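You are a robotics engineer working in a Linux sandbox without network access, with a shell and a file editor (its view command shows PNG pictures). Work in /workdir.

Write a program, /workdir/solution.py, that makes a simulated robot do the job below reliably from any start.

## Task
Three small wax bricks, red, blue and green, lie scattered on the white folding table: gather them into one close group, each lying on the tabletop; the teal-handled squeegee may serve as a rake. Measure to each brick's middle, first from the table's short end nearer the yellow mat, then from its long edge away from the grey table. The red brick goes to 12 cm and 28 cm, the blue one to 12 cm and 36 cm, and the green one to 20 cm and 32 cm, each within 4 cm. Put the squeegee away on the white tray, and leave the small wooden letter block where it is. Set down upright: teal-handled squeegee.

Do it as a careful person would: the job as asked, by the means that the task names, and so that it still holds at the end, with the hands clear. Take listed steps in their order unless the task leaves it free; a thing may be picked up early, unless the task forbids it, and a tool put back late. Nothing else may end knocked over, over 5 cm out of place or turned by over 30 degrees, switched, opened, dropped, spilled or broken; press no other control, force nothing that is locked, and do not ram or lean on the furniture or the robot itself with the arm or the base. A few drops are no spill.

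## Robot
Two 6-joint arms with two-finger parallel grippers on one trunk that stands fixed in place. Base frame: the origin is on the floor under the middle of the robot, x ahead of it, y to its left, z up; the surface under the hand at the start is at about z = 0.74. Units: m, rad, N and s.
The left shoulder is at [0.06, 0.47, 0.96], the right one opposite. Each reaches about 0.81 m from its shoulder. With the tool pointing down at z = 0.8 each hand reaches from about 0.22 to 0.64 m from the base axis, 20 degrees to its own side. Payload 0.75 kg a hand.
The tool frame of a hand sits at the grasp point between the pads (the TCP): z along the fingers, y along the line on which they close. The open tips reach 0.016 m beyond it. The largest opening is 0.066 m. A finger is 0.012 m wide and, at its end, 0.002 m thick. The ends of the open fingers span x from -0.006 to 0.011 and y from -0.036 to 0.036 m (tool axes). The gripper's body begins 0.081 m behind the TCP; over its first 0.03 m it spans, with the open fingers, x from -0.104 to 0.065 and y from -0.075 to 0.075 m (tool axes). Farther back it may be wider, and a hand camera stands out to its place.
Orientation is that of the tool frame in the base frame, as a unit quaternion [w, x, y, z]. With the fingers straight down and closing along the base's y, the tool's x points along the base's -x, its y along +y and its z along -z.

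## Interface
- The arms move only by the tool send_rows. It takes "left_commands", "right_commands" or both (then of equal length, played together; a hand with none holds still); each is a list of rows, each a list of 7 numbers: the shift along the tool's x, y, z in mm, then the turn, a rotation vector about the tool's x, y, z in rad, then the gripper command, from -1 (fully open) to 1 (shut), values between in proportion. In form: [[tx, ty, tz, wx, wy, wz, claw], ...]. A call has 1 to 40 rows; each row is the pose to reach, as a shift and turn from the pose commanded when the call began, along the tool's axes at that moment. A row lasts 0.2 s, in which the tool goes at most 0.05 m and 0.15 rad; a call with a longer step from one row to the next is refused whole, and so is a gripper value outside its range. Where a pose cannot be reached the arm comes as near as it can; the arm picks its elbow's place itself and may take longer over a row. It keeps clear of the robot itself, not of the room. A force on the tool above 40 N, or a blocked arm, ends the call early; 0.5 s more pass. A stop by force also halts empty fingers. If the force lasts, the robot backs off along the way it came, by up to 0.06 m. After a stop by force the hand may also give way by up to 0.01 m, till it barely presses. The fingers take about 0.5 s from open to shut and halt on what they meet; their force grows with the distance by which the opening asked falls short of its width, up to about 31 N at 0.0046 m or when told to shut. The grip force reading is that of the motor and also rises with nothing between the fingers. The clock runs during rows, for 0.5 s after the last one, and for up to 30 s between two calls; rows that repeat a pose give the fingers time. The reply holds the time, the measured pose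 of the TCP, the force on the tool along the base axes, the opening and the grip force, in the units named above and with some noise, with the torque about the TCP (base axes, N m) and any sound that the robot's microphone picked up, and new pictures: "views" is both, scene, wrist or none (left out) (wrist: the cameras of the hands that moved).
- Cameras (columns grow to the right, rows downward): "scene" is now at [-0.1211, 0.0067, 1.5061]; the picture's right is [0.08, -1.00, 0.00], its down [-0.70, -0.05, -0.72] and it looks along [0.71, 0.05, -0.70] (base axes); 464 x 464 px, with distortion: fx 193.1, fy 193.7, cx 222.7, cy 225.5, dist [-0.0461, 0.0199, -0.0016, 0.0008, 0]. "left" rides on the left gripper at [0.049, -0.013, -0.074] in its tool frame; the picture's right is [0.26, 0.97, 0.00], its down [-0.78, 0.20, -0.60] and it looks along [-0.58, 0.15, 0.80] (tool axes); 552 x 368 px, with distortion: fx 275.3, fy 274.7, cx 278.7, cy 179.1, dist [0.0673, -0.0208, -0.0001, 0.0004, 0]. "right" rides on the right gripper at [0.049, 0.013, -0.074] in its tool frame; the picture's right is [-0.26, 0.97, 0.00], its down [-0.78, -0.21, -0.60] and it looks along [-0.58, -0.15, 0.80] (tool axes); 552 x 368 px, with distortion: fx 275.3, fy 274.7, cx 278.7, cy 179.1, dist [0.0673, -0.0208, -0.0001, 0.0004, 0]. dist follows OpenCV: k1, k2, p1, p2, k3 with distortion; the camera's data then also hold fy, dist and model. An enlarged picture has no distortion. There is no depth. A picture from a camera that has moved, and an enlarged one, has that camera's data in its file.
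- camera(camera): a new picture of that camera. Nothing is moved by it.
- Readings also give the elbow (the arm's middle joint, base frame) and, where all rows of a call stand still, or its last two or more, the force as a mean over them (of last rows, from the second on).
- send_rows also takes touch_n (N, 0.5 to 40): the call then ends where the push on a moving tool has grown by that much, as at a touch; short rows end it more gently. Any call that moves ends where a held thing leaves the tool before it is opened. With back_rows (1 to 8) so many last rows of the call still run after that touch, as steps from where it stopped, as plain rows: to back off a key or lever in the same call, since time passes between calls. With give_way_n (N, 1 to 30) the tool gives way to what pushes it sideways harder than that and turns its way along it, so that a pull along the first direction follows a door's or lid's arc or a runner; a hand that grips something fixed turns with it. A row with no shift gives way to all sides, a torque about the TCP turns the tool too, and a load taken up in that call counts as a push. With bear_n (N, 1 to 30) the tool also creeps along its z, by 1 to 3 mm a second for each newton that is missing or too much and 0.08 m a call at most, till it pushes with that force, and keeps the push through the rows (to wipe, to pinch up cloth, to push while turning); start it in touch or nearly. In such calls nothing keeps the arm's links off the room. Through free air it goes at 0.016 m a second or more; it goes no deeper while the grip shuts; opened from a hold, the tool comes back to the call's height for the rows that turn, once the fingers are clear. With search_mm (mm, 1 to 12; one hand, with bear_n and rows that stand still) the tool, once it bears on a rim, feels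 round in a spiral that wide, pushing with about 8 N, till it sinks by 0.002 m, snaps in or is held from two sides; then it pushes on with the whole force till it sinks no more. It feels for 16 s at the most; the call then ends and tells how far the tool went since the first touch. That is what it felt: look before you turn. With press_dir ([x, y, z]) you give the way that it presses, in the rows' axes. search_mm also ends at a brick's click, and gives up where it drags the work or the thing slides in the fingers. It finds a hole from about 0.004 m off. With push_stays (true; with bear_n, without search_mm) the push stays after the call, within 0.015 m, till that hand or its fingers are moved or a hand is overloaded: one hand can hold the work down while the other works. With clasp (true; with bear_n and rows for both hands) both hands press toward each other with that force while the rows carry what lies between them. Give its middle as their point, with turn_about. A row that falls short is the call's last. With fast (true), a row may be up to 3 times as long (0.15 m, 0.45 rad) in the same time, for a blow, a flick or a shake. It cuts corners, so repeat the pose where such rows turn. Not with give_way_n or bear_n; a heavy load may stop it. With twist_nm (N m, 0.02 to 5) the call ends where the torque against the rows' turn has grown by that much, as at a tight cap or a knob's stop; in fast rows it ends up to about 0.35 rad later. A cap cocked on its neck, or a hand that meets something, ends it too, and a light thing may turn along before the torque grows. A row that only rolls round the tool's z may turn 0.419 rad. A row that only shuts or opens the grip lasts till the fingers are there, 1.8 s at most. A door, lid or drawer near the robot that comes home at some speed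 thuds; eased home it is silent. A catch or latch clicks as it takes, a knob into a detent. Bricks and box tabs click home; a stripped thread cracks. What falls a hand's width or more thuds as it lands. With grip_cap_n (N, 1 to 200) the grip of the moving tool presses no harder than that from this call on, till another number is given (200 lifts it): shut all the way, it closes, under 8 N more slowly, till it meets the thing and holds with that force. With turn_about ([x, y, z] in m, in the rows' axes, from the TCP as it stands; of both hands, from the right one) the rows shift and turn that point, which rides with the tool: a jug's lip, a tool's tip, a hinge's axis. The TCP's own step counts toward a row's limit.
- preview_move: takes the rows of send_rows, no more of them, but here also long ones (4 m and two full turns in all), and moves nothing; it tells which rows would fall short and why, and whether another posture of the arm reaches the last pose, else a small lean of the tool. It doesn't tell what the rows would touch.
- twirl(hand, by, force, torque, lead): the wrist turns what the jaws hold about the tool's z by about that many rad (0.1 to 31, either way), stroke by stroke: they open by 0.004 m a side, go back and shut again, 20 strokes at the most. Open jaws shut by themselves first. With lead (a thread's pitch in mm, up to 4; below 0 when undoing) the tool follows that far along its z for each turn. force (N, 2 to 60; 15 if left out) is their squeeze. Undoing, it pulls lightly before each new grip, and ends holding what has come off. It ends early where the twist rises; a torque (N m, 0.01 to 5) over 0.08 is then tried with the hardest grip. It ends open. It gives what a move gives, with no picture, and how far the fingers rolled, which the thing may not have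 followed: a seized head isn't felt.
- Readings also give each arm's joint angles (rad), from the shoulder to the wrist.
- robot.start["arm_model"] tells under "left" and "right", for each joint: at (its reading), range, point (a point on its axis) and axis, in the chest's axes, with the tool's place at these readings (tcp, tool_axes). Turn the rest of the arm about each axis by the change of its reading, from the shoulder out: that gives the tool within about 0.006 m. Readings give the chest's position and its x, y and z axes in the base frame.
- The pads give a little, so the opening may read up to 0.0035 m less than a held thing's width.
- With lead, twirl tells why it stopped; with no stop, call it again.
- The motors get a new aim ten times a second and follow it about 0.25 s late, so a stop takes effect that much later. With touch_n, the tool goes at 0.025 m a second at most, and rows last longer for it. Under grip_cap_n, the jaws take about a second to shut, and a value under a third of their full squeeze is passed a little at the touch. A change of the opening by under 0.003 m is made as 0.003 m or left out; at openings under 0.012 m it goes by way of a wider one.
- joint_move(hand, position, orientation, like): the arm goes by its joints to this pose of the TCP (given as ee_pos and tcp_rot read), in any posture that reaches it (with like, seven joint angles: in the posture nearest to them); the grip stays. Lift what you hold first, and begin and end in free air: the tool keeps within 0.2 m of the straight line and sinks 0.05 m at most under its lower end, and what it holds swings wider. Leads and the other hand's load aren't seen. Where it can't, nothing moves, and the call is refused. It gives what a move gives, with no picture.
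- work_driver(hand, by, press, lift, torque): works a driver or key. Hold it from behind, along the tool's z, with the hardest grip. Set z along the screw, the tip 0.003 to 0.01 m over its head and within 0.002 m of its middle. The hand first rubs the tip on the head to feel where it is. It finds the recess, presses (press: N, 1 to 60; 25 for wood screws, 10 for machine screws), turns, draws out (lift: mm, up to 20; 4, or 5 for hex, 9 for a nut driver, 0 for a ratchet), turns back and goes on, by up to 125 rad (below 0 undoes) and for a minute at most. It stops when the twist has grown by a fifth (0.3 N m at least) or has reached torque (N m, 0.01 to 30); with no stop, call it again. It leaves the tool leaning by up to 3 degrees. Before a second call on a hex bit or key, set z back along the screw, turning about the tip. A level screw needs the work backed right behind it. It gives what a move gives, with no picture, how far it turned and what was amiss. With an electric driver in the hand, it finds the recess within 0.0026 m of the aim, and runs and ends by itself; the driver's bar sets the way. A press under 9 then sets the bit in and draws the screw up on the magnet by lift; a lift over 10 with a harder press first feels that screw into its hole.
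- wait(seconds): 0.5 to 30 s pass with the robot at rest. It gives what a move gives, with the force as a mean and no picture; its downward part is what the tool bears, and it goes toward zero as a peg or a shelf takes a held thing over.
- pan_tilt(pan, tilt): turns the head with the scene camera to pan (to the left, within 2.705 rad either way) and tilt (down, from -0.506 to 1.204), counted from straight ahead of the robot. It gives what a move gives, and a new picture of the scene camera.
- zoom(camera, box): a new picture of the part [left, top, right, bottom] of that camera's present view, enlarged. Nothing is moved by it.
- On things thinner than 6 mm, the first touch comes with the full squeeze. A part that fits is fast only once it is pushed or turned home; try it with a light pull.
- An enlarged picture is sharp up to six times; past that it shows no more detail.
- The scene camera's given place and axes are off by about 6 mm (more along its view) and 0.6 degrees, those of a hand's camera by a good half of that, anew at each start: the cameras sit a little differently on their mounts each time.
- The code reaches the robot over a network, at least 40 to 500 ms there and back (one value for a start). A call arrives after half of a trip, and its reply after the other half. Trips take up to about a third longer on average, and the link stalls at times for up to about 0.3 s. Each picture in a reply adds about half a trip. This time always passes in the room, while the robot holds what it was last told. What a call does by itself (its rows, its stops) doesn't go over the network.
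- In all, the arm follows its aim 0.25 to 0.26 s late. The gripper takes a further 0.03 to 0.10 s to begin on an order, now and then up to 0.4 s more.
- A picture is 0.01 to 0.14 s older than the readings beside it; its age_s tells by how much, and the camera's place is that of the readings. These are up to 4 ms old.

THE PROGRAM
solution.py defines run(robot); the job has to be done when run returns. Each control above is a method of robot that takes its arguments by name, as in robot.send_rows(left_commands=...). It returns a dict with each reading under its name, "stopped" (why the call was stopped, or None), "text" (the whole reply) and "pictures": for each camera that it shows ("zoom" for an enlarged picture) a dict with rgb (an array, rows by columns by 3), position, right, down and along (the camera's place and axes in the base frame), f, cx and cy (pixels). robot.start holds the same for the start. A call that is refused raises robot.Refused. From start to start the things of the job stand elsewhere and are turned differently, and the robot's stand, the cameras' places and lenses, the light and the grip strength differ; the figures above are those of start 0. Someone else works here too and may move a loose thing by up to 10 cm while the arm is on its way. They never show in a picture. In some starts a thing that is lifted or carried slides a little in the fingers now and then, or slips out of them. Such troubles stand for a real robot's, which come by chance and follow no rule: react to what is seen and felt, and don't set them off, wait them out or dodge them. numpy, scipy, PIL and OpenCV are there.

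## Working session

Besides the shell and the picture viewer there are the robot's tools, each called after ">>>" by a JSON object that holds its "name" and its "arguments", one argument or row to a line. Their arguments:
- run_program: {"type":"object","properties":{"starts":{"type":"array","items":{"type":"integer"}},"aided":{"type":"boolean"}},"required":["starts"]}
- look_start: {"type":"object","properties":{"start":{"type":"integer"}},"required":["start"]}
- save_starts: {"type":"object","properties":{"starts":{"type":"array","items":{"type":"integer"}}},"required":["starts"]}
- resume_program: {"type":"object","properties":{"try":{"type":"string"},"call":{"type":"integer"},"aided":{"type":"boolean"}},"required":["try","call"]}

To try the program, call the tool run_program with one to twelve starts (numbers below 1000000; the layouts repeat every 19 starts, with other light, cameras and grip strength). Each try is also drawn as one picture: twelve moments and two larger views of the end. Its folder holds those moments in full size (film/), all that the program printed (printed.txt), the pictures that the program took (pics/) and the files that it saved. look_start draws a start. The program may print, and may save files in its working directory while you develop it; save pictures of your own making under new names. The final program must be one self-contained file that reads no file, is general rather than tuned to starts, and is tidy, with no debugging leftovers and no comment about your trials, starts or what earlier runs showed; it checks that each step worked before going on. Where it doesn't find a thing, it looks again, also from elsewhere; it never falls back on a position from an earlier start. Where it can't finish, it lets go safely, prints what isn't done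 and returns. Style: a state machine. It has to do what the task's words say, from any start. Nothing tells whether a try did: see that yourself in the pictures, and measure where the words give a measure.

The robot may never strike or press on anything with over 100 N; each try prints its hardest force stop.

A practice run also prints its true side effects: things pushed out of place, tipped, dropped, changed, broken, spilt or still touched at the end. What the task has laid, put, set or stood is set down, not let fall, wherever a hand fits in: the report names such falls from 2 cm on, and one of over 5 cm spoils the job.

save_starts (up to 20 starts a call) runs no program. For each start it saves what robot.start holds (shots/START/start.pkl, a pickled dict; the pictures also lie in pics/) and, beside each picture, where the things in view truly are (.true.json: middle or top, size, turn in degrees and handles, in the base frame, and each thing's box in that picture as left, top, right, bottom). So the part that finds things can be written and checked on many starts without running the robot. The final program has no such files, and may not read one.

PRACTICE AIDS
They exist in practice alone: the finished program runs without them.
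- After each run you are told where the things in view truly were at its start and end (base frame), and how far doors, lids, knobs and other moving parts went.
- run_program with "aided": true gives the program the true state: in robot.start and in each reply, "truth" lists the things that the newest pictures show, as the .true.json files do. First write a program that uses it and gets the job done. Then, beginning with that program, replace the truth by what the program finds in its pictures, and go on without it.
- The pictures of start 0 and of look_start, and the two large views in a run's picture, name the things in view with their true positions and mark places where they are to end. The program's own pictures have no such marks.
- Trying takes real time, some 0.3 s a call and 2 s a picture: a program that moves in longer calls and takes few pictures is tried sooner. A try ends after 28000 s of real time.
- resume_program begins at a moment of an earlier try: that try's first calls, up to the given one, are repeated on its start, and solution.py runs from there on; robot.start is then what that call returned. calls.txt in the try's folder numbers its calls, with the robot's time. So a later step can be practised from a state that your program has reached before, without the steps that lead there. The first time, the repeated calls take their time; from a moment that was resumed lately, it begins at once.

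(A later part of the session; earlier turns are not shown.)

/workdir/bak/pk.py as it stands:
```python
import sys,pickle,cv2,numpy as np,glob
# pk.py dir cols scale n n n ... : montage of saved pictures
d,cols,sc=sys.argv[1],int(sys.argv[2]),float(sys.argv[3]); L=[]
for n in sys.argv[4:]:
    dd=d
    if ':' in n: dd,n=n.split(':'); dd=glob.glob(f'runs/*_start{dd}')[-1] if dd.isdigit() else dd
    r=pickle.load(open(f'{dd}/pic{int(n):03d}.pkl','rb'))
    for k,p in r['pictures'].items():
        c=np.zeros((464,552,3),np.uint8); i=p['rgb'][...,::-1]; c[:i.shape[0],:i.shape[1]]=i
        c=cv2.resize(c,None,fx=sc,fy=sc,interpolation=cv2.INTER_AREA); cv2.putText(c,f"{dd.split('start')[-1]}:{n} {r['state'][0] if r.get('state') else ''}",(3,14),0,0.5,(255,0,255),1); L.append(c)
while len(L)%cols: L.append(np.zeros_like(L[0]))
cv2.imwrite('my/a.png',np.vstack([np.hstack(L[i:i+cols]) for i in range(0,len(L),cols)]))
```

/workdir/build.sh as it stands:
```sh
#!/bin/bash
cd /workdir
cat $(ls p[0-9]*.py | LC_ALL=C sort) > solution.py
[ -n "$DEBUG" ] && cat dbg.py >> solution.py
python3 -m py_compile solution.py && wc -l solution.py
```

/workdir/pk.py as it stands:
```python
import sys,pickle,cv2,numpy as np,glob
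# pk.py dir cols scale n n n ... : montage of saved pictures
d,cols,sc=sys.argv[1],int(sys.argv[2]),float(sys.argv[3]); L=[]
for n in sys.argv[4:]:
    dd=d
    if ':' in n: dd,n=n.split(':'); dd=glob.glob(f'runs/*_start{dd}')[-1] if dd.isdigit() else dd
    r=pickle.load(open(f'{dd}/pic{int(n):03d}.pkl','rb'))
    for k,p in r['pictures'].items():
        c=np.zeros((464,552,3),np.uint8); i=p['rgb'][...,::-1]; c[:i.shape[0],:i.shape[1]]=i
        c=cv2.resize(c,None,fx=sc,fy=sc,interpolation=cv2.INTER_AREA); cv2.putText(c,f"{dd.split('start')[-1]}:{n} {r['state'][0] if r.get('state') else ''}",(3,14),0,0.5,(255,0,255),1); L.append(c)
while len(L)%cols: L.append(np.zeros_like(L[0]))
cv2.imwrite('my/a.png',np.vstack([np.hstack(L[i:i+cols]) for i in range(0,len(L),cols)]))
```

View /workdir/my/a.png

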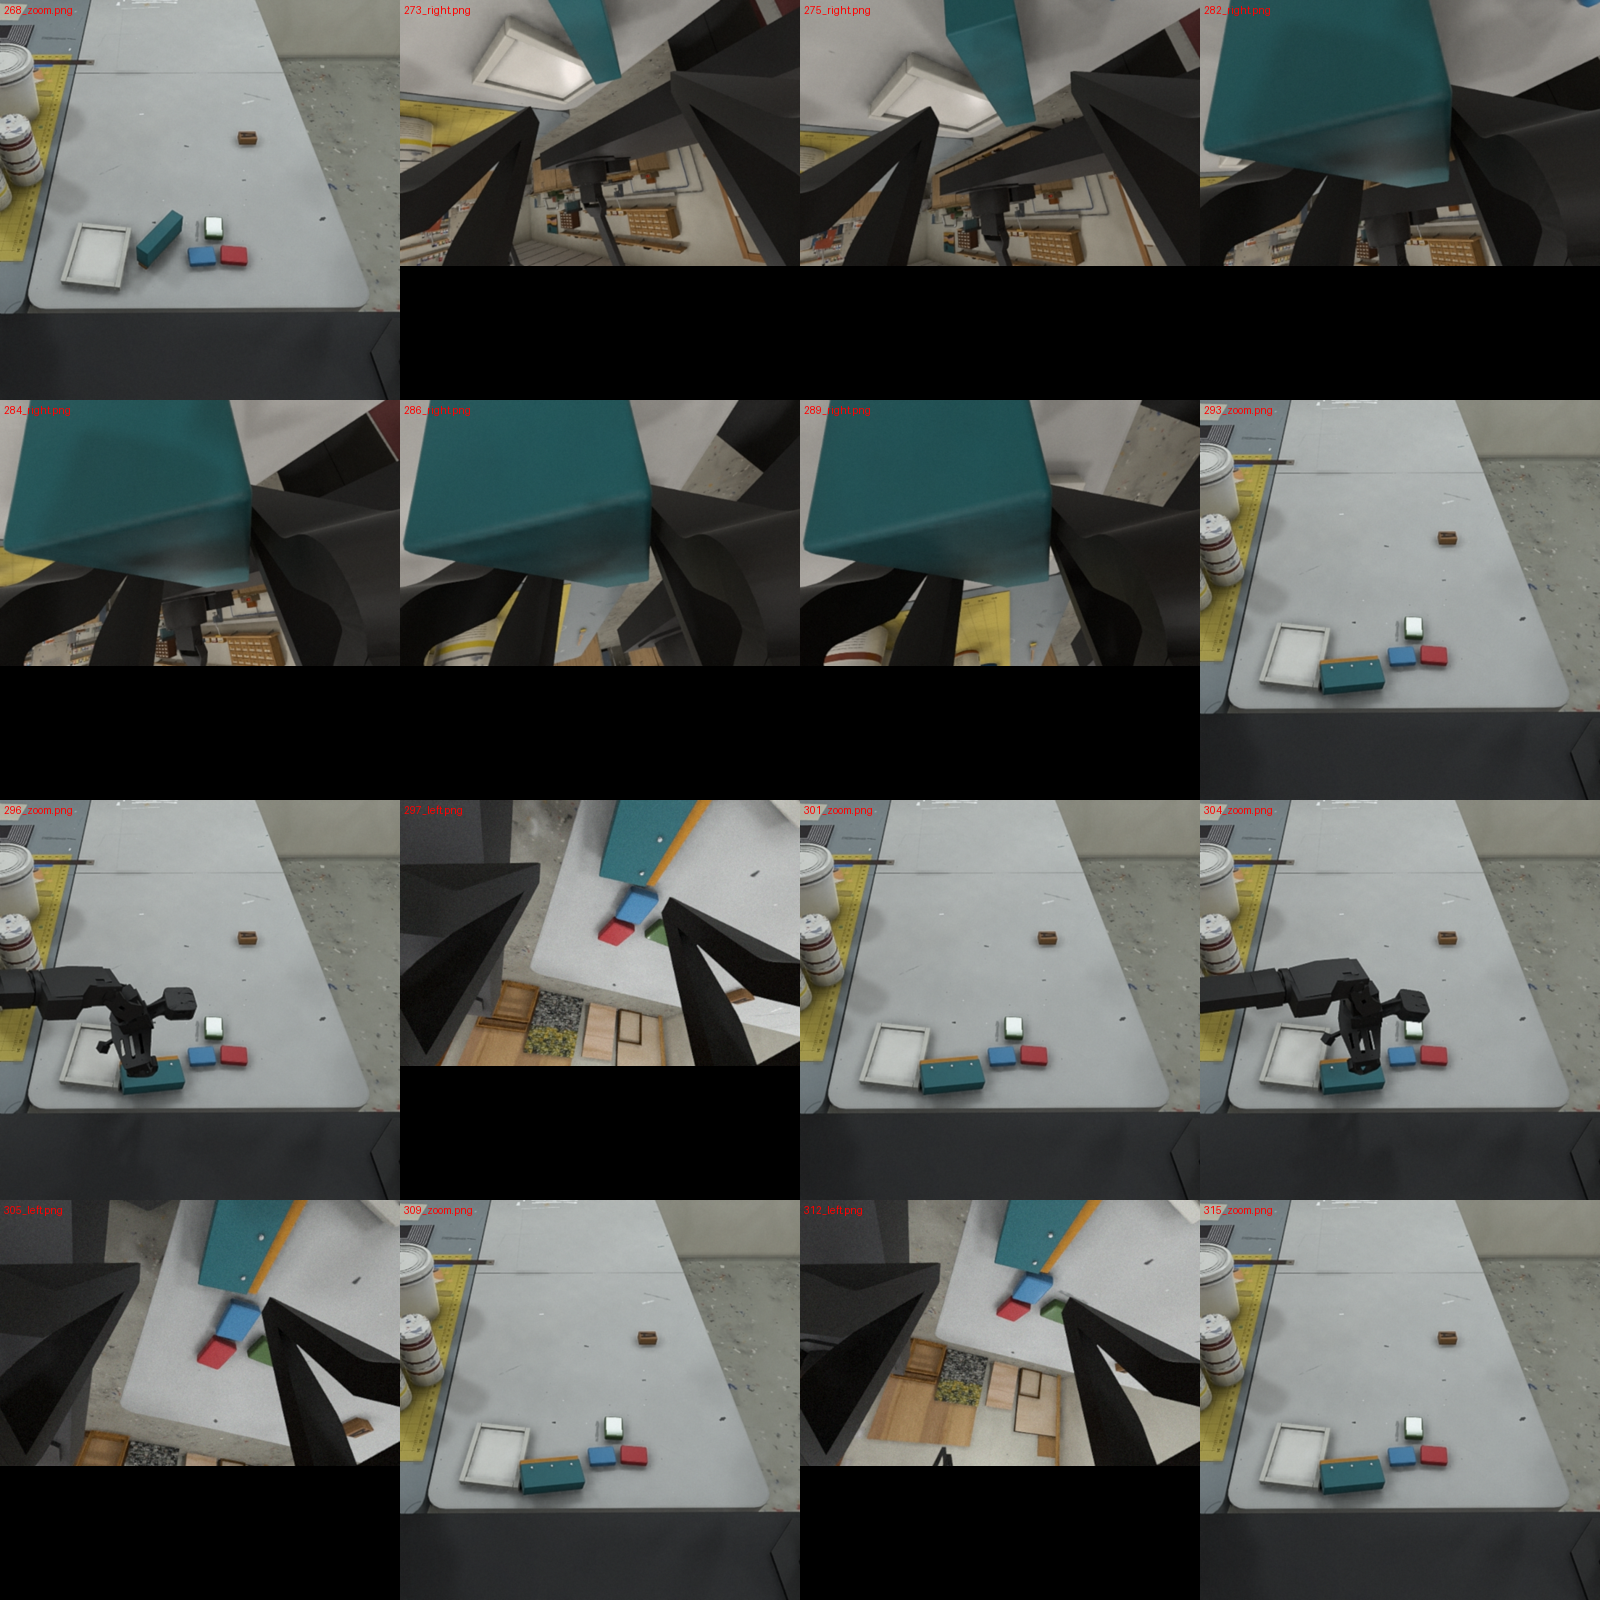

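```bash
cd /workdir; sed -n 108,170p p3_plan.py; cat dbg.py; cat t20.py
```

```text
    LEANS = np.array([tool_axes(0.0, lean) for lean in np.radians(np.arange(8, 45, 2))])
    EDGE = TIP + [0.0085, 0, 0]

    def __init__(self, arm, thing, swing):
        self.arm, self.thing, self.swing = arm, thing, swing
        self.key, self.spot, self.shift, self.cost = (thing.name, arm.side, "draw", swing), None, None, np.inf

    def aim_at(self, thing):
        """Choose the spot on the brick's top, near its middle if the arm allows: the tool's pose there, and its cost."""
        outward = towards(heading_of(thing.pos - self.arm.shoulder))
        to_edge = 1 / np.max(np.abs(outward @ thing.rot) / (thing.size / 2))
        inward = np.arange(0, to_edge - 0.004, 0.002)
        spots = thing.height / 2 * UP - np.outer(inward, outward)
        pos, rot, costs = self.tool(thing.pos + spots)
        costs += 60 * inward + 400 * np.maximum(0.016 - (to_edge - inward), 0)
        best = costs.argmin()
        self.spot = spots[best]
        return pos[best], rot[best], costs[best]

    def tool(self, places):
        """For each place of the fingertips: the tool pose with the least strain, and that strain."""
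        spans = np.array(places) - self.arm.shoulder
        rot = (turn(np.outer(np.arctan2(spans[:, 1], spans[:, 0]) + self.swing, UP))[:, None] @ self.LEANS).reshape(-1, 3, 3)
        pos = np.repeat(places, len(self.LEANS), axis=0) - rot @ self.EDGE
        extra = np.where(self.arm.at_ease(pos, rot), 0, np.where(self.arm.at_ease(pos, rot, strained=True), 3, np.inf))
        costs = straining(self.arm, pos, rot) + extra
        best = costs.reshape(len(places), -1).argmin(axis=1) + len(self.LEANS) * np.arange(len(places))
        return pos[best], rot[best], costs[best]


class Planner:
    """Chooses the next move for a thing by cost: reach, room for the hand, and the moves still to follow."""

    ANOTHER_MOVE = 1.5
    FINGER_REACH = 0.7
    MIDDLE = np.array([0.4, 0.0])

    def __init__(self, arms, table, things):
        self.arms, self.table, self.things = arms, table, things
        self.failures = Counter()
        self.fixtures = [
            Thing("jars", table.point(0.72, Table.WIDTH + 0.265, 0.085), table.rot, size=(1.0, 0.5, 0.18)),
            Thing("robot's plate", np.array([-0.135, 0.0, 0.79]), np.eye(3), size=(0.6, 1.4, 0.09)),
        ]

    def obstacles(self, *without):
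        return self.fixtures + [thing for name, thing in self.things.items() if name not in without]

    def over_tray(self, pos):
        tray = self.things.get("tray")
        return tray is not None and tray.clearance(np.r_[pos[:2], tray.pos[2]]) < 0

    def from_edge(self, places):
        measures = self.table.measure(places)
        return np.minimum(measures[..., 0], Table.WIDTH / 2 - np.abs(measures[..., 1] - Table.WIDTH / 2))

    def goal(self, name):
        if name in GOALS:
            return self.table.point(*GOALS[name], BRICK_SIZE[2] / 2)
        return np.r_[self.things["tray"].pos[:2], TABLE_Z + TRAY_FLOOR + KINDS[name].size[2] / 2]

    def grips(self, name):
        holds = ((0, 0), (12, 0), (24, 0), (34, 0), (44, 0.045)) if name == "squeegee" else ((0, 0), (15, 0), (25, 0), (35, 0))


# ---- debugging (development only)
import pickle, time
np.set_printoptions(precision=3, suppress=True, linewidth=200)
class Spy:
    def __init__(self, robot):
        self._r, self.start, self.Refused, self.n, self.clock = robot, robot.start, robot.Refused, 0, 0
        self.truth, self.last, self.state = robot.start.get("truth"), {}, None
        pickle.dump({k: v for k, v in robot.start.items() if k != "pictures"}, open("start.pkl", "wb"))
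    def __getattr__(self, name):
        f = getattr(self._r, name)
        def call(**kw):
            r = f(**kw); self.n += 1
            self.clock = r.get("clock", self.clock)
            if r.get("truth"): self.truth = r["truth"]
            if r.get("stopped"): print(f"   #{self.n} STOPPED", r["stopped"])
            for line in r["text"].splitlines():
                if "sound" in line or "microphone" in line or "heard" in line: print(f"   #{self.n} SOUND", line)
            for k in r:
                if k.startswith(("left_", "right_")): self.last[k] = r[k]
            if r.get("pictures") and SAVE:
                pickle.dump(dict(self.last, state=self.state, **{k: v for k, v in r.items() if k in ("pictures", "truth")}), open(f"pic{self.n:03d}.pkl", "wb"))
            return r
        return call
def _show(t):
    return "None" if t is None else f"{t.name} {t.pos} hd {np.degrees(t.heading):.0f} tilt {np.degrees(t.tilt):.1f} mis {t.misfit:.2f}"
def _run(self):
    state = self.find_table
    while state:
        name = state.__name__
        print(f"[{self.robot.clock:.0f}s #{self.robot.n}] {name}")
        self.robot.state = (name, self.plan and (self.plan.arm.side, self.plan.thing.name), {n: (t.pos, t.rot) for n, t in self.things.items()}, self.mend,
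                            self.table and (self.table.corner, self.table.rot), getattr(self.plan, "target", None) and (self.plan.target.pos, self.plan.target.rot))
        state = state()
        if name == "survey":
            for t in self.things.values(): print("     ", _show(t))
        if name == "choose" and self.plan and state != self.finish:
            p = self.plan
            if isinstance(p, Carry): print("   PLAN carry", p.arm.side, f"lean {np.degrees(p.grip.lean):.0f} cost {p.cost:.1f} final {p.final}{' RAKE %d' % len(p.stroke) if p.stroke else ''}", _show(p.thing), "->", _show(p.target))
            else: print("   PLAN draw", p.arm.side, f"lean {np.degrees(np.arccos(-p.aim_at(p.thing)[1][2,2])):.0f} inward {1000*np.hypot(*p.spot[:2]):.0f} cost {p.cost:.1f}", _show(p.thing), p.shift)
        if name == "grip": print("    opening", self.plan.arm.opening); self.zpick = self.plan.arm.pos[2] - self.plan.thing.pos[2]
        if name == "set_down":
            p = self.plan; print(f"    LAND {p.thing.name} {state.__name__} {1000 * (p.arm.pos[2] - p.grip.tool(p.target.pos + self.offset, p.target.rot)[0][2]):.1f} {1000 * (p.arm.pos[2] - p.target.pos[2] - self.zpick):.1f}")
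Job.run = _run
_glance = Job.glance
def glance(self, *a, **k):
    old = dict(self.things); r = _glance(self, *a, **k)
    for n, t in self.things.items():
        if t is not old.get(n): print(f"    #{self.robot.n} MOVED", _show(old.get(n)), "->", _show(t))
    return r
Job.glance = glance
_slid = Job.slid_by
def slid_by(self, grip):
    r = _slid(self, grip)
    print(f"    #{self.robot.n} {'SLID' if r > 0.012 else 'held'} {r * 1000:.0f} grip {grip.pos * 1000}")
    return r
Job.slid_by = slid_by
_sight = Job.sight
def sight(self, arm, thing, *a, **k):
    s = _sight(self, arm, thing, *a, **k)
    print(f"    #{self.robot.n} sight", _show(s), "" if s is None else f"off {(s.pos - thing.pos) * 1000} up {np.degrees(s.rot[:2, 2])}")
    return s
Job.sight = sight
_asd = Job.as_set_down
def as_set_down(self):
    s = _asd(self); tr = {t["name"]: t for t in (self.robot.truth or [])}
    print(f"    #{self.robot.n} SEAT", _show(s), "" if s is None else f"foot-tray {(s.foot - self.things['tray'].pos)[:2] * 1000}")
    q, t = tr.get("teal-handled squeegee"), tr.get("gesso tray")
    if q and t: print("        TRUE", (np.array(q["centre"]) - t["centre"]) * 1000, "tilt", q.get("tilt"), "askew", (q["yaw"] - t["yaw"]) % 180 - 90)
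    return s
Job.as_set_down = as_set_down
_move = Arm.move
def move(self, pos, rot, *a, **k):
    ok = _move(self, pos, rot, *a, **k)
    if MOVES or not ok: print(f"      #{self.robot.n} move {self.side} {pos} ok {ok} err {np.round((self.pos - pos) * 1000, 1)} str {self.stretch(pos, rot):.3f} F {self.robot.last[self.side + '_wrist_force']} op {self.opening}")
    return ok
Arm.move = move
SAVE, MOVES = True, True
def run(robot):
    import io, sys, contextlib, traceback
    log = io.StringIO()
    with contextlib.redirect_stdout(log):
        try:
            job = Job(Spy(robot)); job.run()
        except Exception:
            print("CRASH", traceback.format_exc())
    open("log.txt", "w").write(log.getvalue())
    pickle.dump((job.robot.truth, {n: (t.pos, t.rot) for n, t in job.things.items()}, job.table and (job.table.corner, job.table.rot)), open("end.pkl", "wb"))
    print("attempts", dict(job.attempts), "\n".join(l[:75] for l in log.getvalue().splitlines() if any(w in l for w in ("RAKE", "CRASH", "Error", "Not done", "MOVED", "STOPPED", "SOUND", "SLID")))[:500])
exec(open('evplan.py').read().split("def simulate")[0])
np.set_printoptions(precision=3)
def state(d,n):
    st=pickle.load(open(f'{d}/pic{n:03d}.pkl','rb'))['state']
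    r=R(); r.start=pickle.load(open(d+'/start.pkl','rb'))
    return Planner([Arm(r,'left'),Arm(r,'right')],Table(*st[4][0][:2],heading_of(st[4][1][:,0])),{k:Thing(k,*v) for k,v in st[2].items()})
if __name__=='__main__':
  for d,n,name in (('runs/027_start114',253,'squeegee'),('runs/026_start104',None,'red'),('runs/026_start100',131,'squeegee')):
    if n is None: n=min(int(f[-7:-4]) for f in glob.glob(d+'/pic*.pkl') if (pickle.load(open(f,'rb'))['state'] or [0])[0]=='grip')
    P=state(d,n); p=P.next_move(name); g=p.grip
    a=g.tool(p.thing.pos,p.thing.rot); b=g.tool(p.target.pos,p.target.rot); rt=P.route(g,a,b,0.04)
    print(d,p.thing.pos,p.target.pos,np.degrees(g.lean),'lift',rt[0][0][2]-a[0][2])
    hand=hand_points(KINDS[name].size[1]); hull=(hull_points(name)-g.pos)@g.rot
    for x,r in [a]+rt+[b]:
        y=np.r_[x[:2],min(x[2],a[0][2]+0.039)]
        print(y,{t.name[:4]:(round(1000*clearance(hand,y[None],r[None],[t])[0]),round(1000*clearance(hull,y[None],r[None],[t])[0])) for t in P.obstacles(name) if min(clearance(hand,y[None],r[None],[t])[0],clearance(hull,y[None],r[None],[t])[0])<0.02})
```

```bash
cd /workdir; DEBUG=1 ./build.sh; tail -3 solution.py | cut -c1-100
```

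```text
1461 solution.py
    open("log.txt", "w").write(log.getvalue())
    pickle.dump((job.robot.truth, {n: (t.pos, t.rot) for n, t in job.things.items()}, job.table and 
    print("attempts", dict(job.attempts), "\n".join(l[:75] for l in log.getvalue().splitlines() if a
```

>>> {"name": "run_program", "arguments": {
  "starts": [215]
}}

```text
start 215: the program ran to its end; ended at 311 s after 225 calls; force stops 0; side effects: none; picture: runs/032_start215/film.png
truly, at the start (base frame, m): encaustic wax cake middle [0.542, -0.174, 0.749], turned 177.0 degrees; white folding table top [1.14, -0.1, 0.74], turned 180.0 degrees; encaustic wax cake middle [0.542, -0.319, 0.749], turned 16.0 degrees; encaustic wax cake middle [0.614, 0.114, 0.749], turned 65.0 degrees; teal-handled squeegee middle [0.414, -0.394, 0.775], turned 122.0 degrees; gesso tray middle [0.357, 0.123, 0.749], turned 83.0 degrees; paint jar lid middle [0.619, 0.338, 0.9], turned 114.0 degrees; paint jar middle [0.619, 0.338, 0.865], turned 114.0 degrees; paint jar middle [0.527, 0.405, 0.865], turned 114.0 degrees; paint jar lid middle [0.62, 0.338, 0.817], turned 105.0 degrees; paint jar lid middle [0.528, 0.405, 0.817], turned 105.0 degrees; paint jar middle [0.62, 0.338, 0.782], turned 105.0 degrees
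truly, at the end (base frame, m): encaustic wax cake middle [0.429, -0.153, 0.749], turned -175.0 degrees; white folding table top [1.14, -0.1, 0.74], turned 180.0 degrees; encaustic wax cake middle [0.352, -0.189, 0.749], turned -6.0 degrees; encaustic wax cake middle [0.354, -0.118, 0.749], turned 3.0 degrees; teal-handled squeegee middle [0.36, 0.121, 0.787], turned 143.0 degrees; gesso tray middle [0.358, 0.124, 0.749], turned 82.0 degrees; paint jar lid middle [0.527, 0.405, 0.9], turned 114.0 degrees; paint jar middle [0.527, 0.405, 0.865], turned 114.0 degrees; paint jar lid middle [0.47, 0.6, 0.809], turned 160.0 degrees; paint jar lid middle [0.528, 0.405, 0.817], turned 105.0 degrees; paint jar middle [0.47, 0.6, 0.778], turned 160.0 degrees; paint jar middle [0.528, 0.405, 0.782], turned 105.0 degrees; paint jar lid middle [0.619, 0.338, 0.9], turned 114.0 degrees; paint jar lid middle [0.652, 0.452, 0.9], turned 114.0 degrees; paint jar middle [0.619, 0.338, 0.865], turned 114.0 degrees; paint jar middle [0.652, 0.452, 0.865], turned 114.0 degrees
attempts {'red': 1, 'blue': 1, 'green': 1, 'squeegee': 3}
```

```bash
cd /workdir; awk '/PLAN carry.*squeegee/{p=1} p' runs/032_start215/log.txt | grep -v "move " | cut -c1-230
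```

```text
   PLAN carry right lean 0 cost 2.8 final False squeegee [ 0.41  -0.398  0.775] hd -59 tilt 0.1 mis 0.00 -> squeegee [ 0.375 -0.025  0.775] hd -40 tilt 0.0 mis 0.00
[138s #92] reach
    #96 sight squeegee [ 0.418 -0.4    0.776] hd -54 tilt 1.1 mis 0.02 off [ 7.165 -1.685  0.818] up [-1.041  0.385]
    #98 sight squeegee [ 0.416 -0.397  0.777] hd -54 tilt 2.3 mis 0.02 off [-1.972  3.265  0.556] up [-1.204  1.936]
[154s #103] grip
    #105 held -5 grip [ 2.25   0.644 -1.56 ]
    opening 0.0314
[156s #105] carry
    #107 held -0 grip [ 2.242  0.718 -1.598]
    #109 held 0 grip [ 2.252  0.324 -1.357]
    #111 held -0 grip [ 2.264  0.625 -1.372]
    #113 held 0 grip [ 2.275  0.308 -1.318]
    #115 held -0 grip [ 2.264  0.302 -1.665]
    #117 held 0 grip [ 2.277  0.306 -1.28 ]
    #119 held -1 grip [ 2.252  0.228 -2.318]
    #121 held 1 grip [ 2.278  0.35  -1.175]
    #123 held 0 grip [ 2.279  0.1   -1.038]
    #125 held 2 grip [ 6.751 -0.353  1.417]
    #127 held -1 grip [ 6.022 -0.195  0.846]
    #129 held 0 grip [6.917 0.199 0.999]
[178s #130] set_down
    LAND squeegee let_go -1.4 -1.1
[187s #137] let_go
    #140 SEAT squeegee [ 0.372 -0.029  0.778] hd -43 tilt 1.4 mis 0.06 foot-tray [  21.373 -151.53 ]
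[191s #141] survey
      tray [0.35  0.123 0.749] hd 174 tilt 0.0 mis 0.00
      block [ 0.754 -0.281  0.752] hd 95 tilt 0.0 mis 0.04
      red [ 0.347 -0.192  0.749] hd 85 tilt 0.0 mis 0.04
      blue [ 0.349 -0.12   0.749] hd 95 tilt 0.0 mis 0.08
      green [ 0.423 -0.154  0.749] hd 95 tilt 0.0 mis 0.12
      squeegee [ 0.374 -0.029  0.775] hd 137 tilt 0.0 mis 0.11
[201s #146] choose
   PLAN carry left lean 24 cost 0.7 final True squeegee [ 0.374 -0.029  0.775] hd -43 tilt 0.0 mis 0.00 -> squeegee [0.35  0.123 0.787] hd -39 tilt 0.0 mis 0.00
[201s #146] reach
    #150 sight squeegee [ 0.388 -0.005  0.758] hd -45 tilt 5.2 mis 0.03 off [ 13.56   23.656 -17.236] up [-0.355 -5.217]
    #152 sight squeegee [ 0.389 -0.011  0.757] hd -45 tilt 2.9 mis 0.02 off [ 1.54  -5.806 -0.393] up [ 1.037 -2.717]
[218s #157] grip
    #159 held 10 grip [-1.682 -0.411 23.592]
    opening 0.0315
[219s #159] carry
    #161 held -1 grip [-0.545 -0.568 22.335]
    #163 held 0 grip [-0.545 -0.568 22.335]
    #165 held 0 grip [-0.545 -0.568 22.335]
    #167 held 0 grip [-0.545 -0.568 22.335]
    #169 held 0 grip [-0.545 -0.568 22.335]
    #171 held 0 grip [-0.545 -0.568 22.335]
[238s #172] set_down
    LAND squeegee put_down_here 15.9 35.2
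[241s #173] put_down_here
[241s #173] let_go
    #176 SEAT squeegee [0.336 0.132 0.789] hd -39 tilt 2.8 mis 0.03 foot-tray [-16.149   8.952]
[246s #177] survey
      tray [0.352 0.123 0.749] hd 174 tilt 0.0 mis 0.00
      block [ 0.754 -0.281  0.752] hd 95 tilt 0.0 mis 0.04
      red [ 0.347 -0.192  0.749] hd 86 tilt 0.0 mis 0.04
      blue [ 0.349 -0.121  0.749] hd 96 tilt 0.0 mis 0.07
      green [ 0.423 -0.154  0.749] hd 96 tilt 0.0 mis 0.12
      squeegee [0.339 0.133 0.787] hd 140 tilt 0.0 mis 0.07
[259s #182] choose
   PLAN carry left lean 12 cost 0.9 final True squeegee [0.339 0.133 0.787] hd -40 tilt 0.0 mis 0.00 -> squeegee [0.352 0.123 0.787] hd -39 tilt 0.0 mis 0.00
[259s #182] reach
    #186 sight squeegee [0.347 0.153 0.773] hd -42 tilt 3.6 mis 0.03 off [  8.307  20.348 -14.215] up [ 0.103 -3.595]
    #188 sight squeegee [0.346 0.147 0.776] hd -41 tilt 6.3 mis 0.02 off [-1.08  -6.004  3.849] up [ 5.55  -2.866]
[275s #193] grip
    #195 held -4 grip [0.317 0.926 4.668]
    opening 0.0314
[277s #195] carry
[277s #196] set_down
    LAND squeegee centre 2.1 2.2
[282s #199] centre
    #200 SEAT squeegee [0.346 0.135 0.79 ] hd -37 tilt 2.2 mis 0.02 foot-tray [-6.851 10.389]
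    #208 SEAT squeegee [0.349 0.13  0.788] hd -37 tilt 1.8 mis 0.03 foot-tray [-4.04   5.955]
    #217 SEAT squeegee [0.351 0.123 0.788] hd -37 tilt 1.8 mis 0.03 foot-tray [-2.177 -1.166]
[299s #217] let_go
    #220 SEAT squeegee [0.353 0.121 0.788] hd -37 tilt 0.3 mis 0.02 foot-tray [ 0.687 -2.262]
[304s #221] survey
      tray [0.352 0.123 0.749] hd 171 tilt 0.0 mis 0.00
      block [ 0.754 -0.281  0.752] hd 95 tilt 0.0 mis 0.03
      red [ 0.347 -0.192  0.749] hd 85 tilt 0.0 mis 0.04
      blue [ 0.349 -0.121  0.749] hd 96 tilt 0.0 mis 0.07
      green [ 0.423 -0.154  0.749] hd 95 tilt 0.0 mis 0.12
      squeegee [0.355 0.121 0.787] hd 144 tilt 0.1 mis 0.11
[310s #225] choose
[310s #225] finish
```

```bash
cd /workdir; grep -l "put_down_here" runs/0*/log.txt; echo; grep -h "PLAN carry.*lean 44" runs/02[4-9]*/log.txt | grep -v RAKE | cut -c1-200;  grep -l "PLAN carry.*lean 44" runs/02[4-9]*/log.txt
```

```text
runs/032_start215/log.txt

runs/024_start76/log.txt
runs/024_start78/log.txt
runs/024_start79/log.txt
runs/024_start83/log.txt
runs/024_start84/log.txt
runs/024_start85/log.txt
```

```bash
cd /workdir; awk '/#146\] choose/{p=1} /#182\] choose/{p=0} p' runs/032_start215/log.txt | cut -c1-200; python pk.py runs/032_start215 4 0.7 152 159 161 163 165 171 172 176
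```

```text
[201s #146] choose
   PLAN carry left lean 24 cost 0.7 final True squeegee [ 0.374 -0.029  0.775] hd -43 tilt 0.0 mis 0.00 -> squeegee [0.35  0.123 0.787] hd -39 tilt 0.0 mis 0.00
[201s #146] reach
      #147 move left [0.336 0.009 0.96 ] ok True err [ 1.1  2.5 -9.1] str 0.573 F [-12.7, 22.2, -5.2] op 0.0659
      #148 move left [0.338 0.005 0.898] ok True err [-0.6  3.5  0.3] str 0.480 F [10.1, -16.5, -2.6] op 0.0659
    #150 sight squeegee [ 0.388 -0.005  0.758] hd -45 tilt 5.2 mis 0.03 off [ 13.56   23.656 -17.236] up [-0.355 -5.217]
      #151 move left [0.365 0.009 0.841] ok True err [-1.2 -1.8  3.1] str 0.492 F [-8.6, 14.0, 2.3] op 0.0659
    #152 sight squeegee [ 0.389 -0.011  0.757] hd -45 tilt 2.9 mis 0.02 off [ 1.54  -5.806 -0.393] up [ 1.037 -2.717]
      #153 move left [ 0.386 -0.008  0.782] ok True err [ 1.8 -0.9 -0.8] str 0.508 F [-9.6, 14.4, 4.4] op 0.0659
      #154 move left [ 0.387 -0.009  0.779] ok True err [ 1.5 -0.5 -1.2] str 0.509 F [-10.0, 14.0, 3.9] op 0.0659
      #155 move left [ 0.387 -0.01   0.777] ok True err [ 1.7 -0.8 -1.8] str 0.510 F [-9.8, 14.7, 4.0] op 0.0659
      #156 move left [ 0.388 -0.01   0.774] ok True err [ 2.  -0.2 -1.5] str 0.511 F [-9.2, 13.0, 5.4] op 0.0659
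      #157 move left [ 0.389 -0.011  0.771] ok True err [ 2.5 -0.7 -1.5] str 0.512 F [-10.0, 13.5, 5.0] op 0.0659
[218s #157] grip
    #159 held 10 grip [-1.682 -0.411 23.592]
    opening 0.0315
[219s #159] carry
      #160 move left [ 0.392 -0.013  0.844] ok True err [-0.1  0.5 -6.3] str 0.520 F [-0.5, 1.4, -10.2] op 0.0315
    #161 held -1 grip [-0.545 -0.568 22.335]
      #162 move left [0.386 0.018 0.839] ok True err [-0.9  3.5 -0.1] str 0.481 F [10.3, -17.4, -6.8] op 0.0315
    #163 held 0 grip [-0.545 -0.568 22.335]
      #164 move left [0.383 0.034 0.835] ok True err [-0.2 -0.1  0.4] str 0.459 F [9.6, -15.8, -7.7] op 0.0315
    #165 held 0 grip [-0.545 -0.568 22.335]
      #166 move left [0.378 0.065 0.829] ok True err [-0.7 -1.4  0.8] str 0.410 F [5.1, -15.2, -10.2] op 0.0315
    #167 held 0 grip [-0.545 -0.568 22.335]
      #168 move left [0.369 0.111 0.829] ok True err [-0.5  0.   1.8] str 0.342 F [4.3, -11.3, -10.6] op 0.0315
    #169 held 0 grip [-0.545 -0.568 22.335]
      #170 move left [0.364 0.142 0.829] ok True err [ 0.2 -0.8 -0.1] str 0.316 F [5.1, -11.2, -11.0] op 0.0315
    #171 held 0 grip [-0.545 -0.568 22.335]
[238s #172] set_down
      #173 move left [0.365 0.141 0.813] ok True err [ 0.5 -1.8  3.9] str 0.319 F [-7.4, 7.0, 5.2] op 0.0315
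      #173 move left [0.365 0.141 0.81 ] ok False err [ 0.5 -1.8  6.9] str 0.319 F [-7.4, 7.0, 5.2] op 0.0315
    LAND squeegee put_down_here 15.9 35.2
[241s #173] put_down_here
      #173 move left [0.365 0.141 0.81 ] ok False err [ 0.5 -1.8  6.9] str 0.319 F [-7.4, 7.0, 5.2] op 0.0315
[241s #173] let_go
      #174 move left [0.365 0.139 0.816] ok True err [ 1.5 -1.9  2.3] str 0.320 F [-0.3, 0.0, -9.6] op 0.0315
    #176 SEAT squeegee [0.336 0.132 0.789] hd -39 tilt 2.8 mis 0.03 foot-tray [-16.149   8.952]
      #177 move left [0.363 0.137 0.828] ok True err [ 3.5 -2.7  5.3] str 0.321 F [1.6, -3.3, -7.6] op 0.0545
[246s #177] survey
      #179 move left [0.35  0.147 0.906] ok True err [-3.4  3.7 -4.1] str 0.317 F [5.0, -8.4, -5.4] op 0.0545
      #180 move left [0.347 0.151 0.96 ] ok True err [ 1.3 -1.9  1.9] str 0.473 F [-10.6, 11.3, -2.4] op 0.0545
      #181 move left [0.34 0.47 1.02] ok True err [ 0.3 -4.3  0.3] str 0.382 F [1.2, -0.7, -9.8] op 0.0659
      tray [0.352 0.123 0.749] hd 174 tilt 0.0 mis 0.00
      block [ 0.754 -0.281  0.752] hd 95 tilt 0.0 mis 0.04
      red [ 0.347 -0.192  0.749] hd 86 tilt 0.0 mis 0.04
      blue [ 0.349 -0.121  0.749] hd 96 tilt 0.0 mis 0.07
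      green [ 0.423 -0.154  0.749] hd 96 tilt 0.0 mis 0.12
      squeegee [0.339 0.133 0.787] hd 140 tilt 0.0 mis 0.07
```

View /workdir/my/a.png

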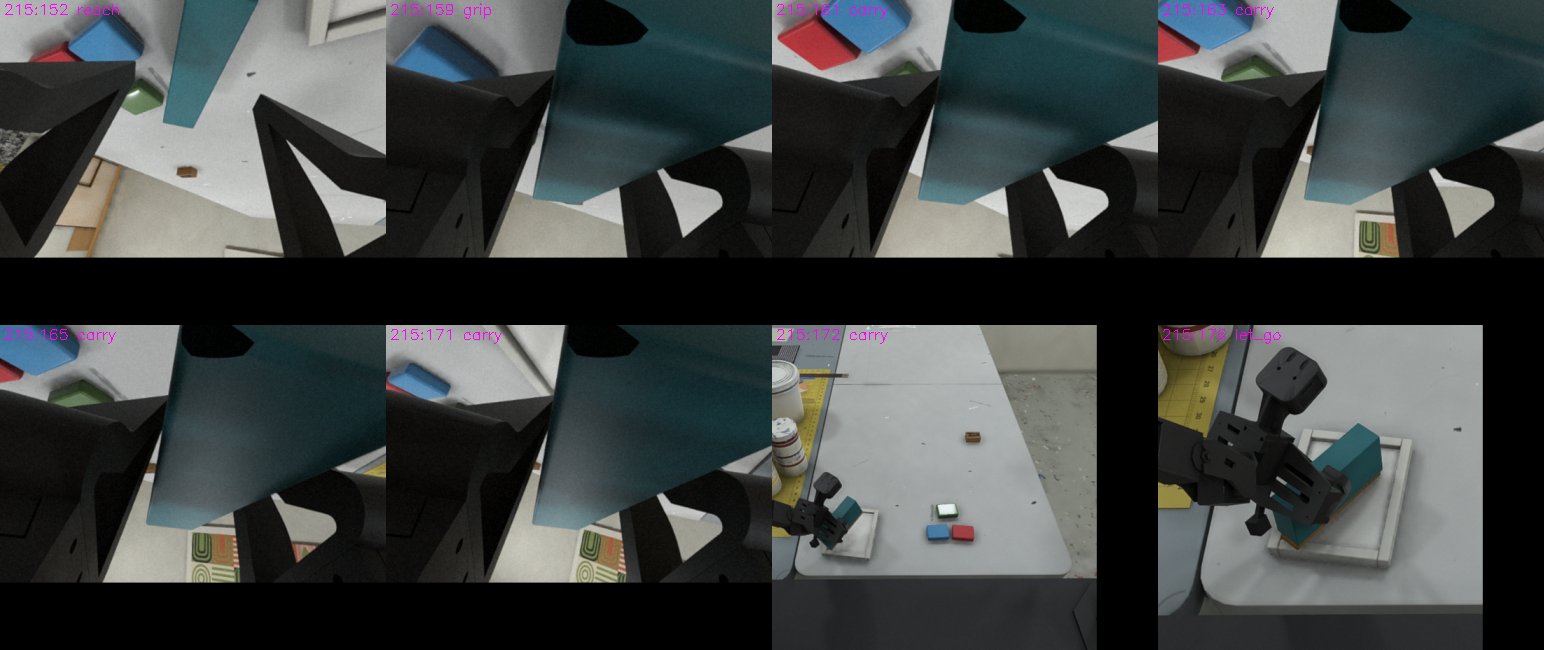

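```bash
cd /workdir; cat p1c_things.py
```

```text
def box_points(size, rounding, middle=(0, 0, 0)):
    signs = np.array([[a, b, c] for a in (-1, 1) for b in (-1, 1) for c in (-1, 1)])
    bulges = np.array([[1, 0, 0], [0, 1, 0], [0, 0, 1], [1, 1, 0], [1, 0, 1], [0, 1, 1]])
    bulges = bulges / np.linalg.norm(bulges, axis=1, keepdims=True)
    return (signs[:, None] * (np.array(size) / 2 - rounding + rounding * bulges)).reshape(-1, 3) + middle


class Kind:
    """A thing's size (long side first) and the colour (hues from, to, least saturation) and shape of its coloured part."""

    def __init__(self, size, colour=None, shape=None):
        self.size, self.colour, self.shape = np.array(size), colour, shape


BRICK_SIZE = (0.060, 0.044, 0.018)
BRICKS = ("red", "blue", "green")
KINDS = {
    "red": Kind(BRICK_SIZE, (335, 12, 0.30), box_points(BRICK_SIZE, 0.003)),
    "blue": Kind(BRICK_SIZE, (199, 235, 0.25), box_points(BRICK_SIZE, 0.003)),
    "green": Kind(BRICK_SIZE, (70, 140, 0.15), box_points(BRICK_SIZE, 0.003)),
    "squeegee": Kind((0.130, 0.032, 0.070), (165, 200, 0.23), box_points((0.130, 0.032, 0.056), 0.0005, (0, 0, 0.007))),
    "block": Kind((0.050, 0.034, 0.023), (14, 42, 0.16), box_points((0.050, 0.034, 0.023), 0.0005)),
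    "tray": Kind((0.160, 0.130, 0.018)),
}


class Thing:
    """A thing's pose. From a picture, also the shares of its silhouette that disagree with it and that don't show."""

    def __init__(self, name, pos, rot, misfit=0.0, unseen=0.0, size=None):
        self.name, self.pos, self.rot, self.misfit, self.unseen = name, pos, rot, misfit, unseen
        self.size = KINDS[name].size if size is None else np.array(size)

    @property
    def heading(self):
        return heading_of(self.rot[:, 0])

    @property
    def tilt(self):
        return float(np.arccos(np.clip(self.rot[2, 2], -1, 1)))

    @property
    def tipped(self):
        return self.tilt > 0.7

    @property
    def foot(self):
        return self.pos - self.rot[:, 2] * self.size[2] / 2

    @property
    def height(self):
        return float(np.abs(self.rot[2]) @ self.size)

    def clearance(self, points):
        """Distance of each point from the thing's box."""
        outside = np.abs((points - self.pos) @ self.rot) - self.size / 2
        return np.linalg.norm(np.maximum(outside, 0), axis=-1) + np.minimum(outside.max(axis=-1), 0)


def filled_out(view, mask, colour):
    """The mask filled out to the washed-out colour that borders on it, and also over glare; each only where it adds to it."""
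    tinted = cv2.connectedComponents(view.coloured((*colour[:2], 0.55 * colour[2])).astype(np.uint8))[1]
    tinted = np.isin(tinted, tinted[mask])
    _, labels, stats, _ = cv2.connectedComponentsWithStats((view.grey > 1.06).astype(np.uint8))
    beside = np.unique(labels[cv2.dilate(mask.astype(np.uint8), np.ones((15, 15), np.uint8)) > 0])
    glare = np.isin(labels, [i for i in beside if i > 0 and 0.05 < stats[i, cv2.CC_STAT_AREA] / mask.sum() < 8])
    for pixels in (tinted, tinted | glare):
        hull = cv2.convexHull(cv2.findNonZero(pixels.astype(np.uint8)))
        filled = cv2.fillConvexPoly(np.zeros(mask.shape, np.uint8), hull, 1) > 0
        if filled.sum() > 1.1 * mask.sum():
            yield filled
            mask = filled


def patches(view, name, allowed):
    """Masks of what has this thing's colour where `allowed` holds, largest first; parts of one thing are joined."""
    kind = KINDS[name]
    coloured = view.coloured(kind.colour).astype(np.uint8)
    _, labels, stats, middles = cv2.connectedComponentsWithStats(cv2.morphologyEx(coloured, cv2.MORPH_OPEN, np.ones((3, 3), np.uint8)))
    places, areas = view.on_plane(middles, TABLE_Z + kind.size[2] / 2), stats[:, cv2.CC_STAT_AREA]
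    left = [i for i in np.argsort(-areas) if i > 0 and areas[i] >= 25 and allowed(places[i])]
    found = []
    while left and len(found) < 3:
        group = [i for i in left if flat_distance(places[i], places[left[0]]) < kind.size[0] and areas[i] > 0.05 * areas[left[0]]]
        left = [i for i in left if i not in group]
        found.append(np.isin(labels, group))
    return found and found + list(filled_out(view, found[0], kind.colour))


def free_outline(view, name, mask):
    """The mask's outline without the stretches along the picture's rim, the robot's black parts or other things."""
    covers = (view.value < 0.36) & (view.saturation < 0.25)
    for other in set(BRICKS + ("squeegee",)) - {name}:
        covers |= view.coloured(KINDS[other].colour) & ~mask
    hidden = cv2.dilate(cv2.morphologyEx(covers.astype(np.uint8), cv2.MORPH_OPEN, np.ones((4, 4), np.uint8)), np.ones((7, 7), np.uint8))
    hidden[:2], hidden[-2:], hidden[:, :2], hidden[:, -2:] = 1, 1, 1, 1
    contours, _ = cv2.findContours(mask.astype(np.uint8), cv2.RETR_EXTERNAL, cv2.CHAIN_APPROX_NONE)
    pixels = np.vstack([contour[:, 0] for contour in contours])
    pixels = pixels[hidden[pixels[:, 1], pixels[:, 0]] == 0]
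    return view.straighten(pixels[::len(pixels) // 120 + 1]), hidden.astype(bool)


def outline_errors(view, outline, points):
    """How many pixels each outline point lies outside the silhouette of the convex body of `points`."""
    local = (points - view.pos) @ view.rot
    flat = local[:, :2] / np.maximum(local[:, 2:], 0.005) * view.focal
    hull = flat[cv2.convexHull(flat.astype(np.float32), returnPoints=False)[:, 0]]
    edges = np.roll(hull, -1, axis=0) - hull
    normals = edges[:, ::-1] * [1, -1] / (np.linalg.norm(edges, axis=1, keepdims=True) + 1e-9)
    return (outline @ normals.T - (normals * hull).sum(axis=1)).max(axis=1) + 0.5


def fit_thing(view, name, mask, guesses, spread):
    """The pose whose silhouette best matches the mask, within about `spread` (shift, turn) of one of the guesses."""
    shape = KINDS[name].shape
    outline, hidden = free_outline(view, name, mask)
    if len(outline) < 20:
        return None

    def pose(change, guess):
        level = yawed(heading_of(guess[1][:, 0]))
        return guess[0] + level @ change[:3], turn(level @ change[3:]) @ guess[1]

    def errors(change, guess):
        pos, rot = pose(change, guess)
        off = outline_errors(view, outline, shape @ rot.T + pos)
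        return np.r_[np.sign(off) * np.sqrt(np.log1p(off ** 2)) * np.sqrt(30 / len(off)), change / spread]

    guesses = sorted(guesses, key=lambda guess: np.sum(errors(np.zeros(6), guess) ** 2))[:3]
    fits = [(least_squares(errors, np.zeros(6), args=(guess,), x_scale=[0.01] * 3 + [0.2] * 3, max_nfev=40), guess) for guess in guesses]
    fit, guess = min(fits, key=lambda pair: pair[0].cost)
    pos, rot = pose(fit.x, guess)
    hidden |= (view.saturation > 0.28) & ~mask
    silhouette = view.silhouette(shape @ rot.T + pos)
    return Thing(name, pos, rot, misfit=((silhouette != mask) & ~hidden).sum() / mask.sum(),
                 unseen=(silhouette & ~mask).sum() / max(silhouette.sum(), 1))


def resting_guesses(view, name, mask, floor, roll):
    lie, coloured_middle = turn([roll, 0, 0]), KINDS[name].shape.mean(axis=0)
    height = floor + np.abs(lie[2]) @ KINDS[name].size / 2
    middle = view.on_plane([columns.mean(), rows.mean()], height + (lie @ coloured_middle)[2])
    return [(middle - rot @ coloured_middle, rot) for rot in turn(np.outer(np.arange(12) * np.pi / 12, UP)) @ lie]


def find_thing(view, name, allowed, spread, floor=TABLE_Z):
    """The thing resting on `floor`, upright or, where that fits much better, on its side; None where nothing fits."""
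    def best_fit(roll):
        fits = [fit_thing(view, name, mask, resting_guesses(view, name, mask, floor, roll), spread) for mask in masks]
        return min((fit for fit in fits if fit and fit.misfit < 0.45), key=lambda fit: fit.misfit + 0.5 * fit.unseen, default=None)

    masks = patches(view, name, allowed)
    upright = best_fit(0.0)
    if upright and upright.misfit < 0.15:
        return upright
    lying = best_fit(np.pi / 2)
    return lying if lying and lying.misfit < (0.4 * upright.misfit if upright else 0.2) else upright


def refit(view, name, guesses, spread):
    """The thing near one of the guessed poses; None unless it fits well."""
    fits = [fit_thing(view, name, mask, guesses, spread) for mask in patches(view, name, lambda place: True)[:1]]
    return next((fit for fit in fits if fit and fit.misfit < 0.15), None)


def has_left(view, thing, allowed):
    """Whether most of what shows of a thing lies outside the place where it was."""
    masks = patches(view, thing.name, allowed)
    was = view.silhouette(box_points(thing.size + 0.008, 0.0) @ thing.rot.T + thing.pos)
    return bool(masks) and (masks[0] & ~was).sum() > max(0.3 * masks[0].sum(), 40)


SCENE_SPREAD = np.array([1, 1, 0.001, 0.004, 0.004, 10])
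HAND_SPREAD = np.array([1, 1, 0.008, 0.05, 0.05, 10])
HELD_SPREAD = np.array([0.01, 0.002, 0.03, 0.015, 0.15, 0.015])
SET_DOWN_SPREAD = np.array([0.02, 0.02, 0.002, 0.1, 0.03, 0.02])
```

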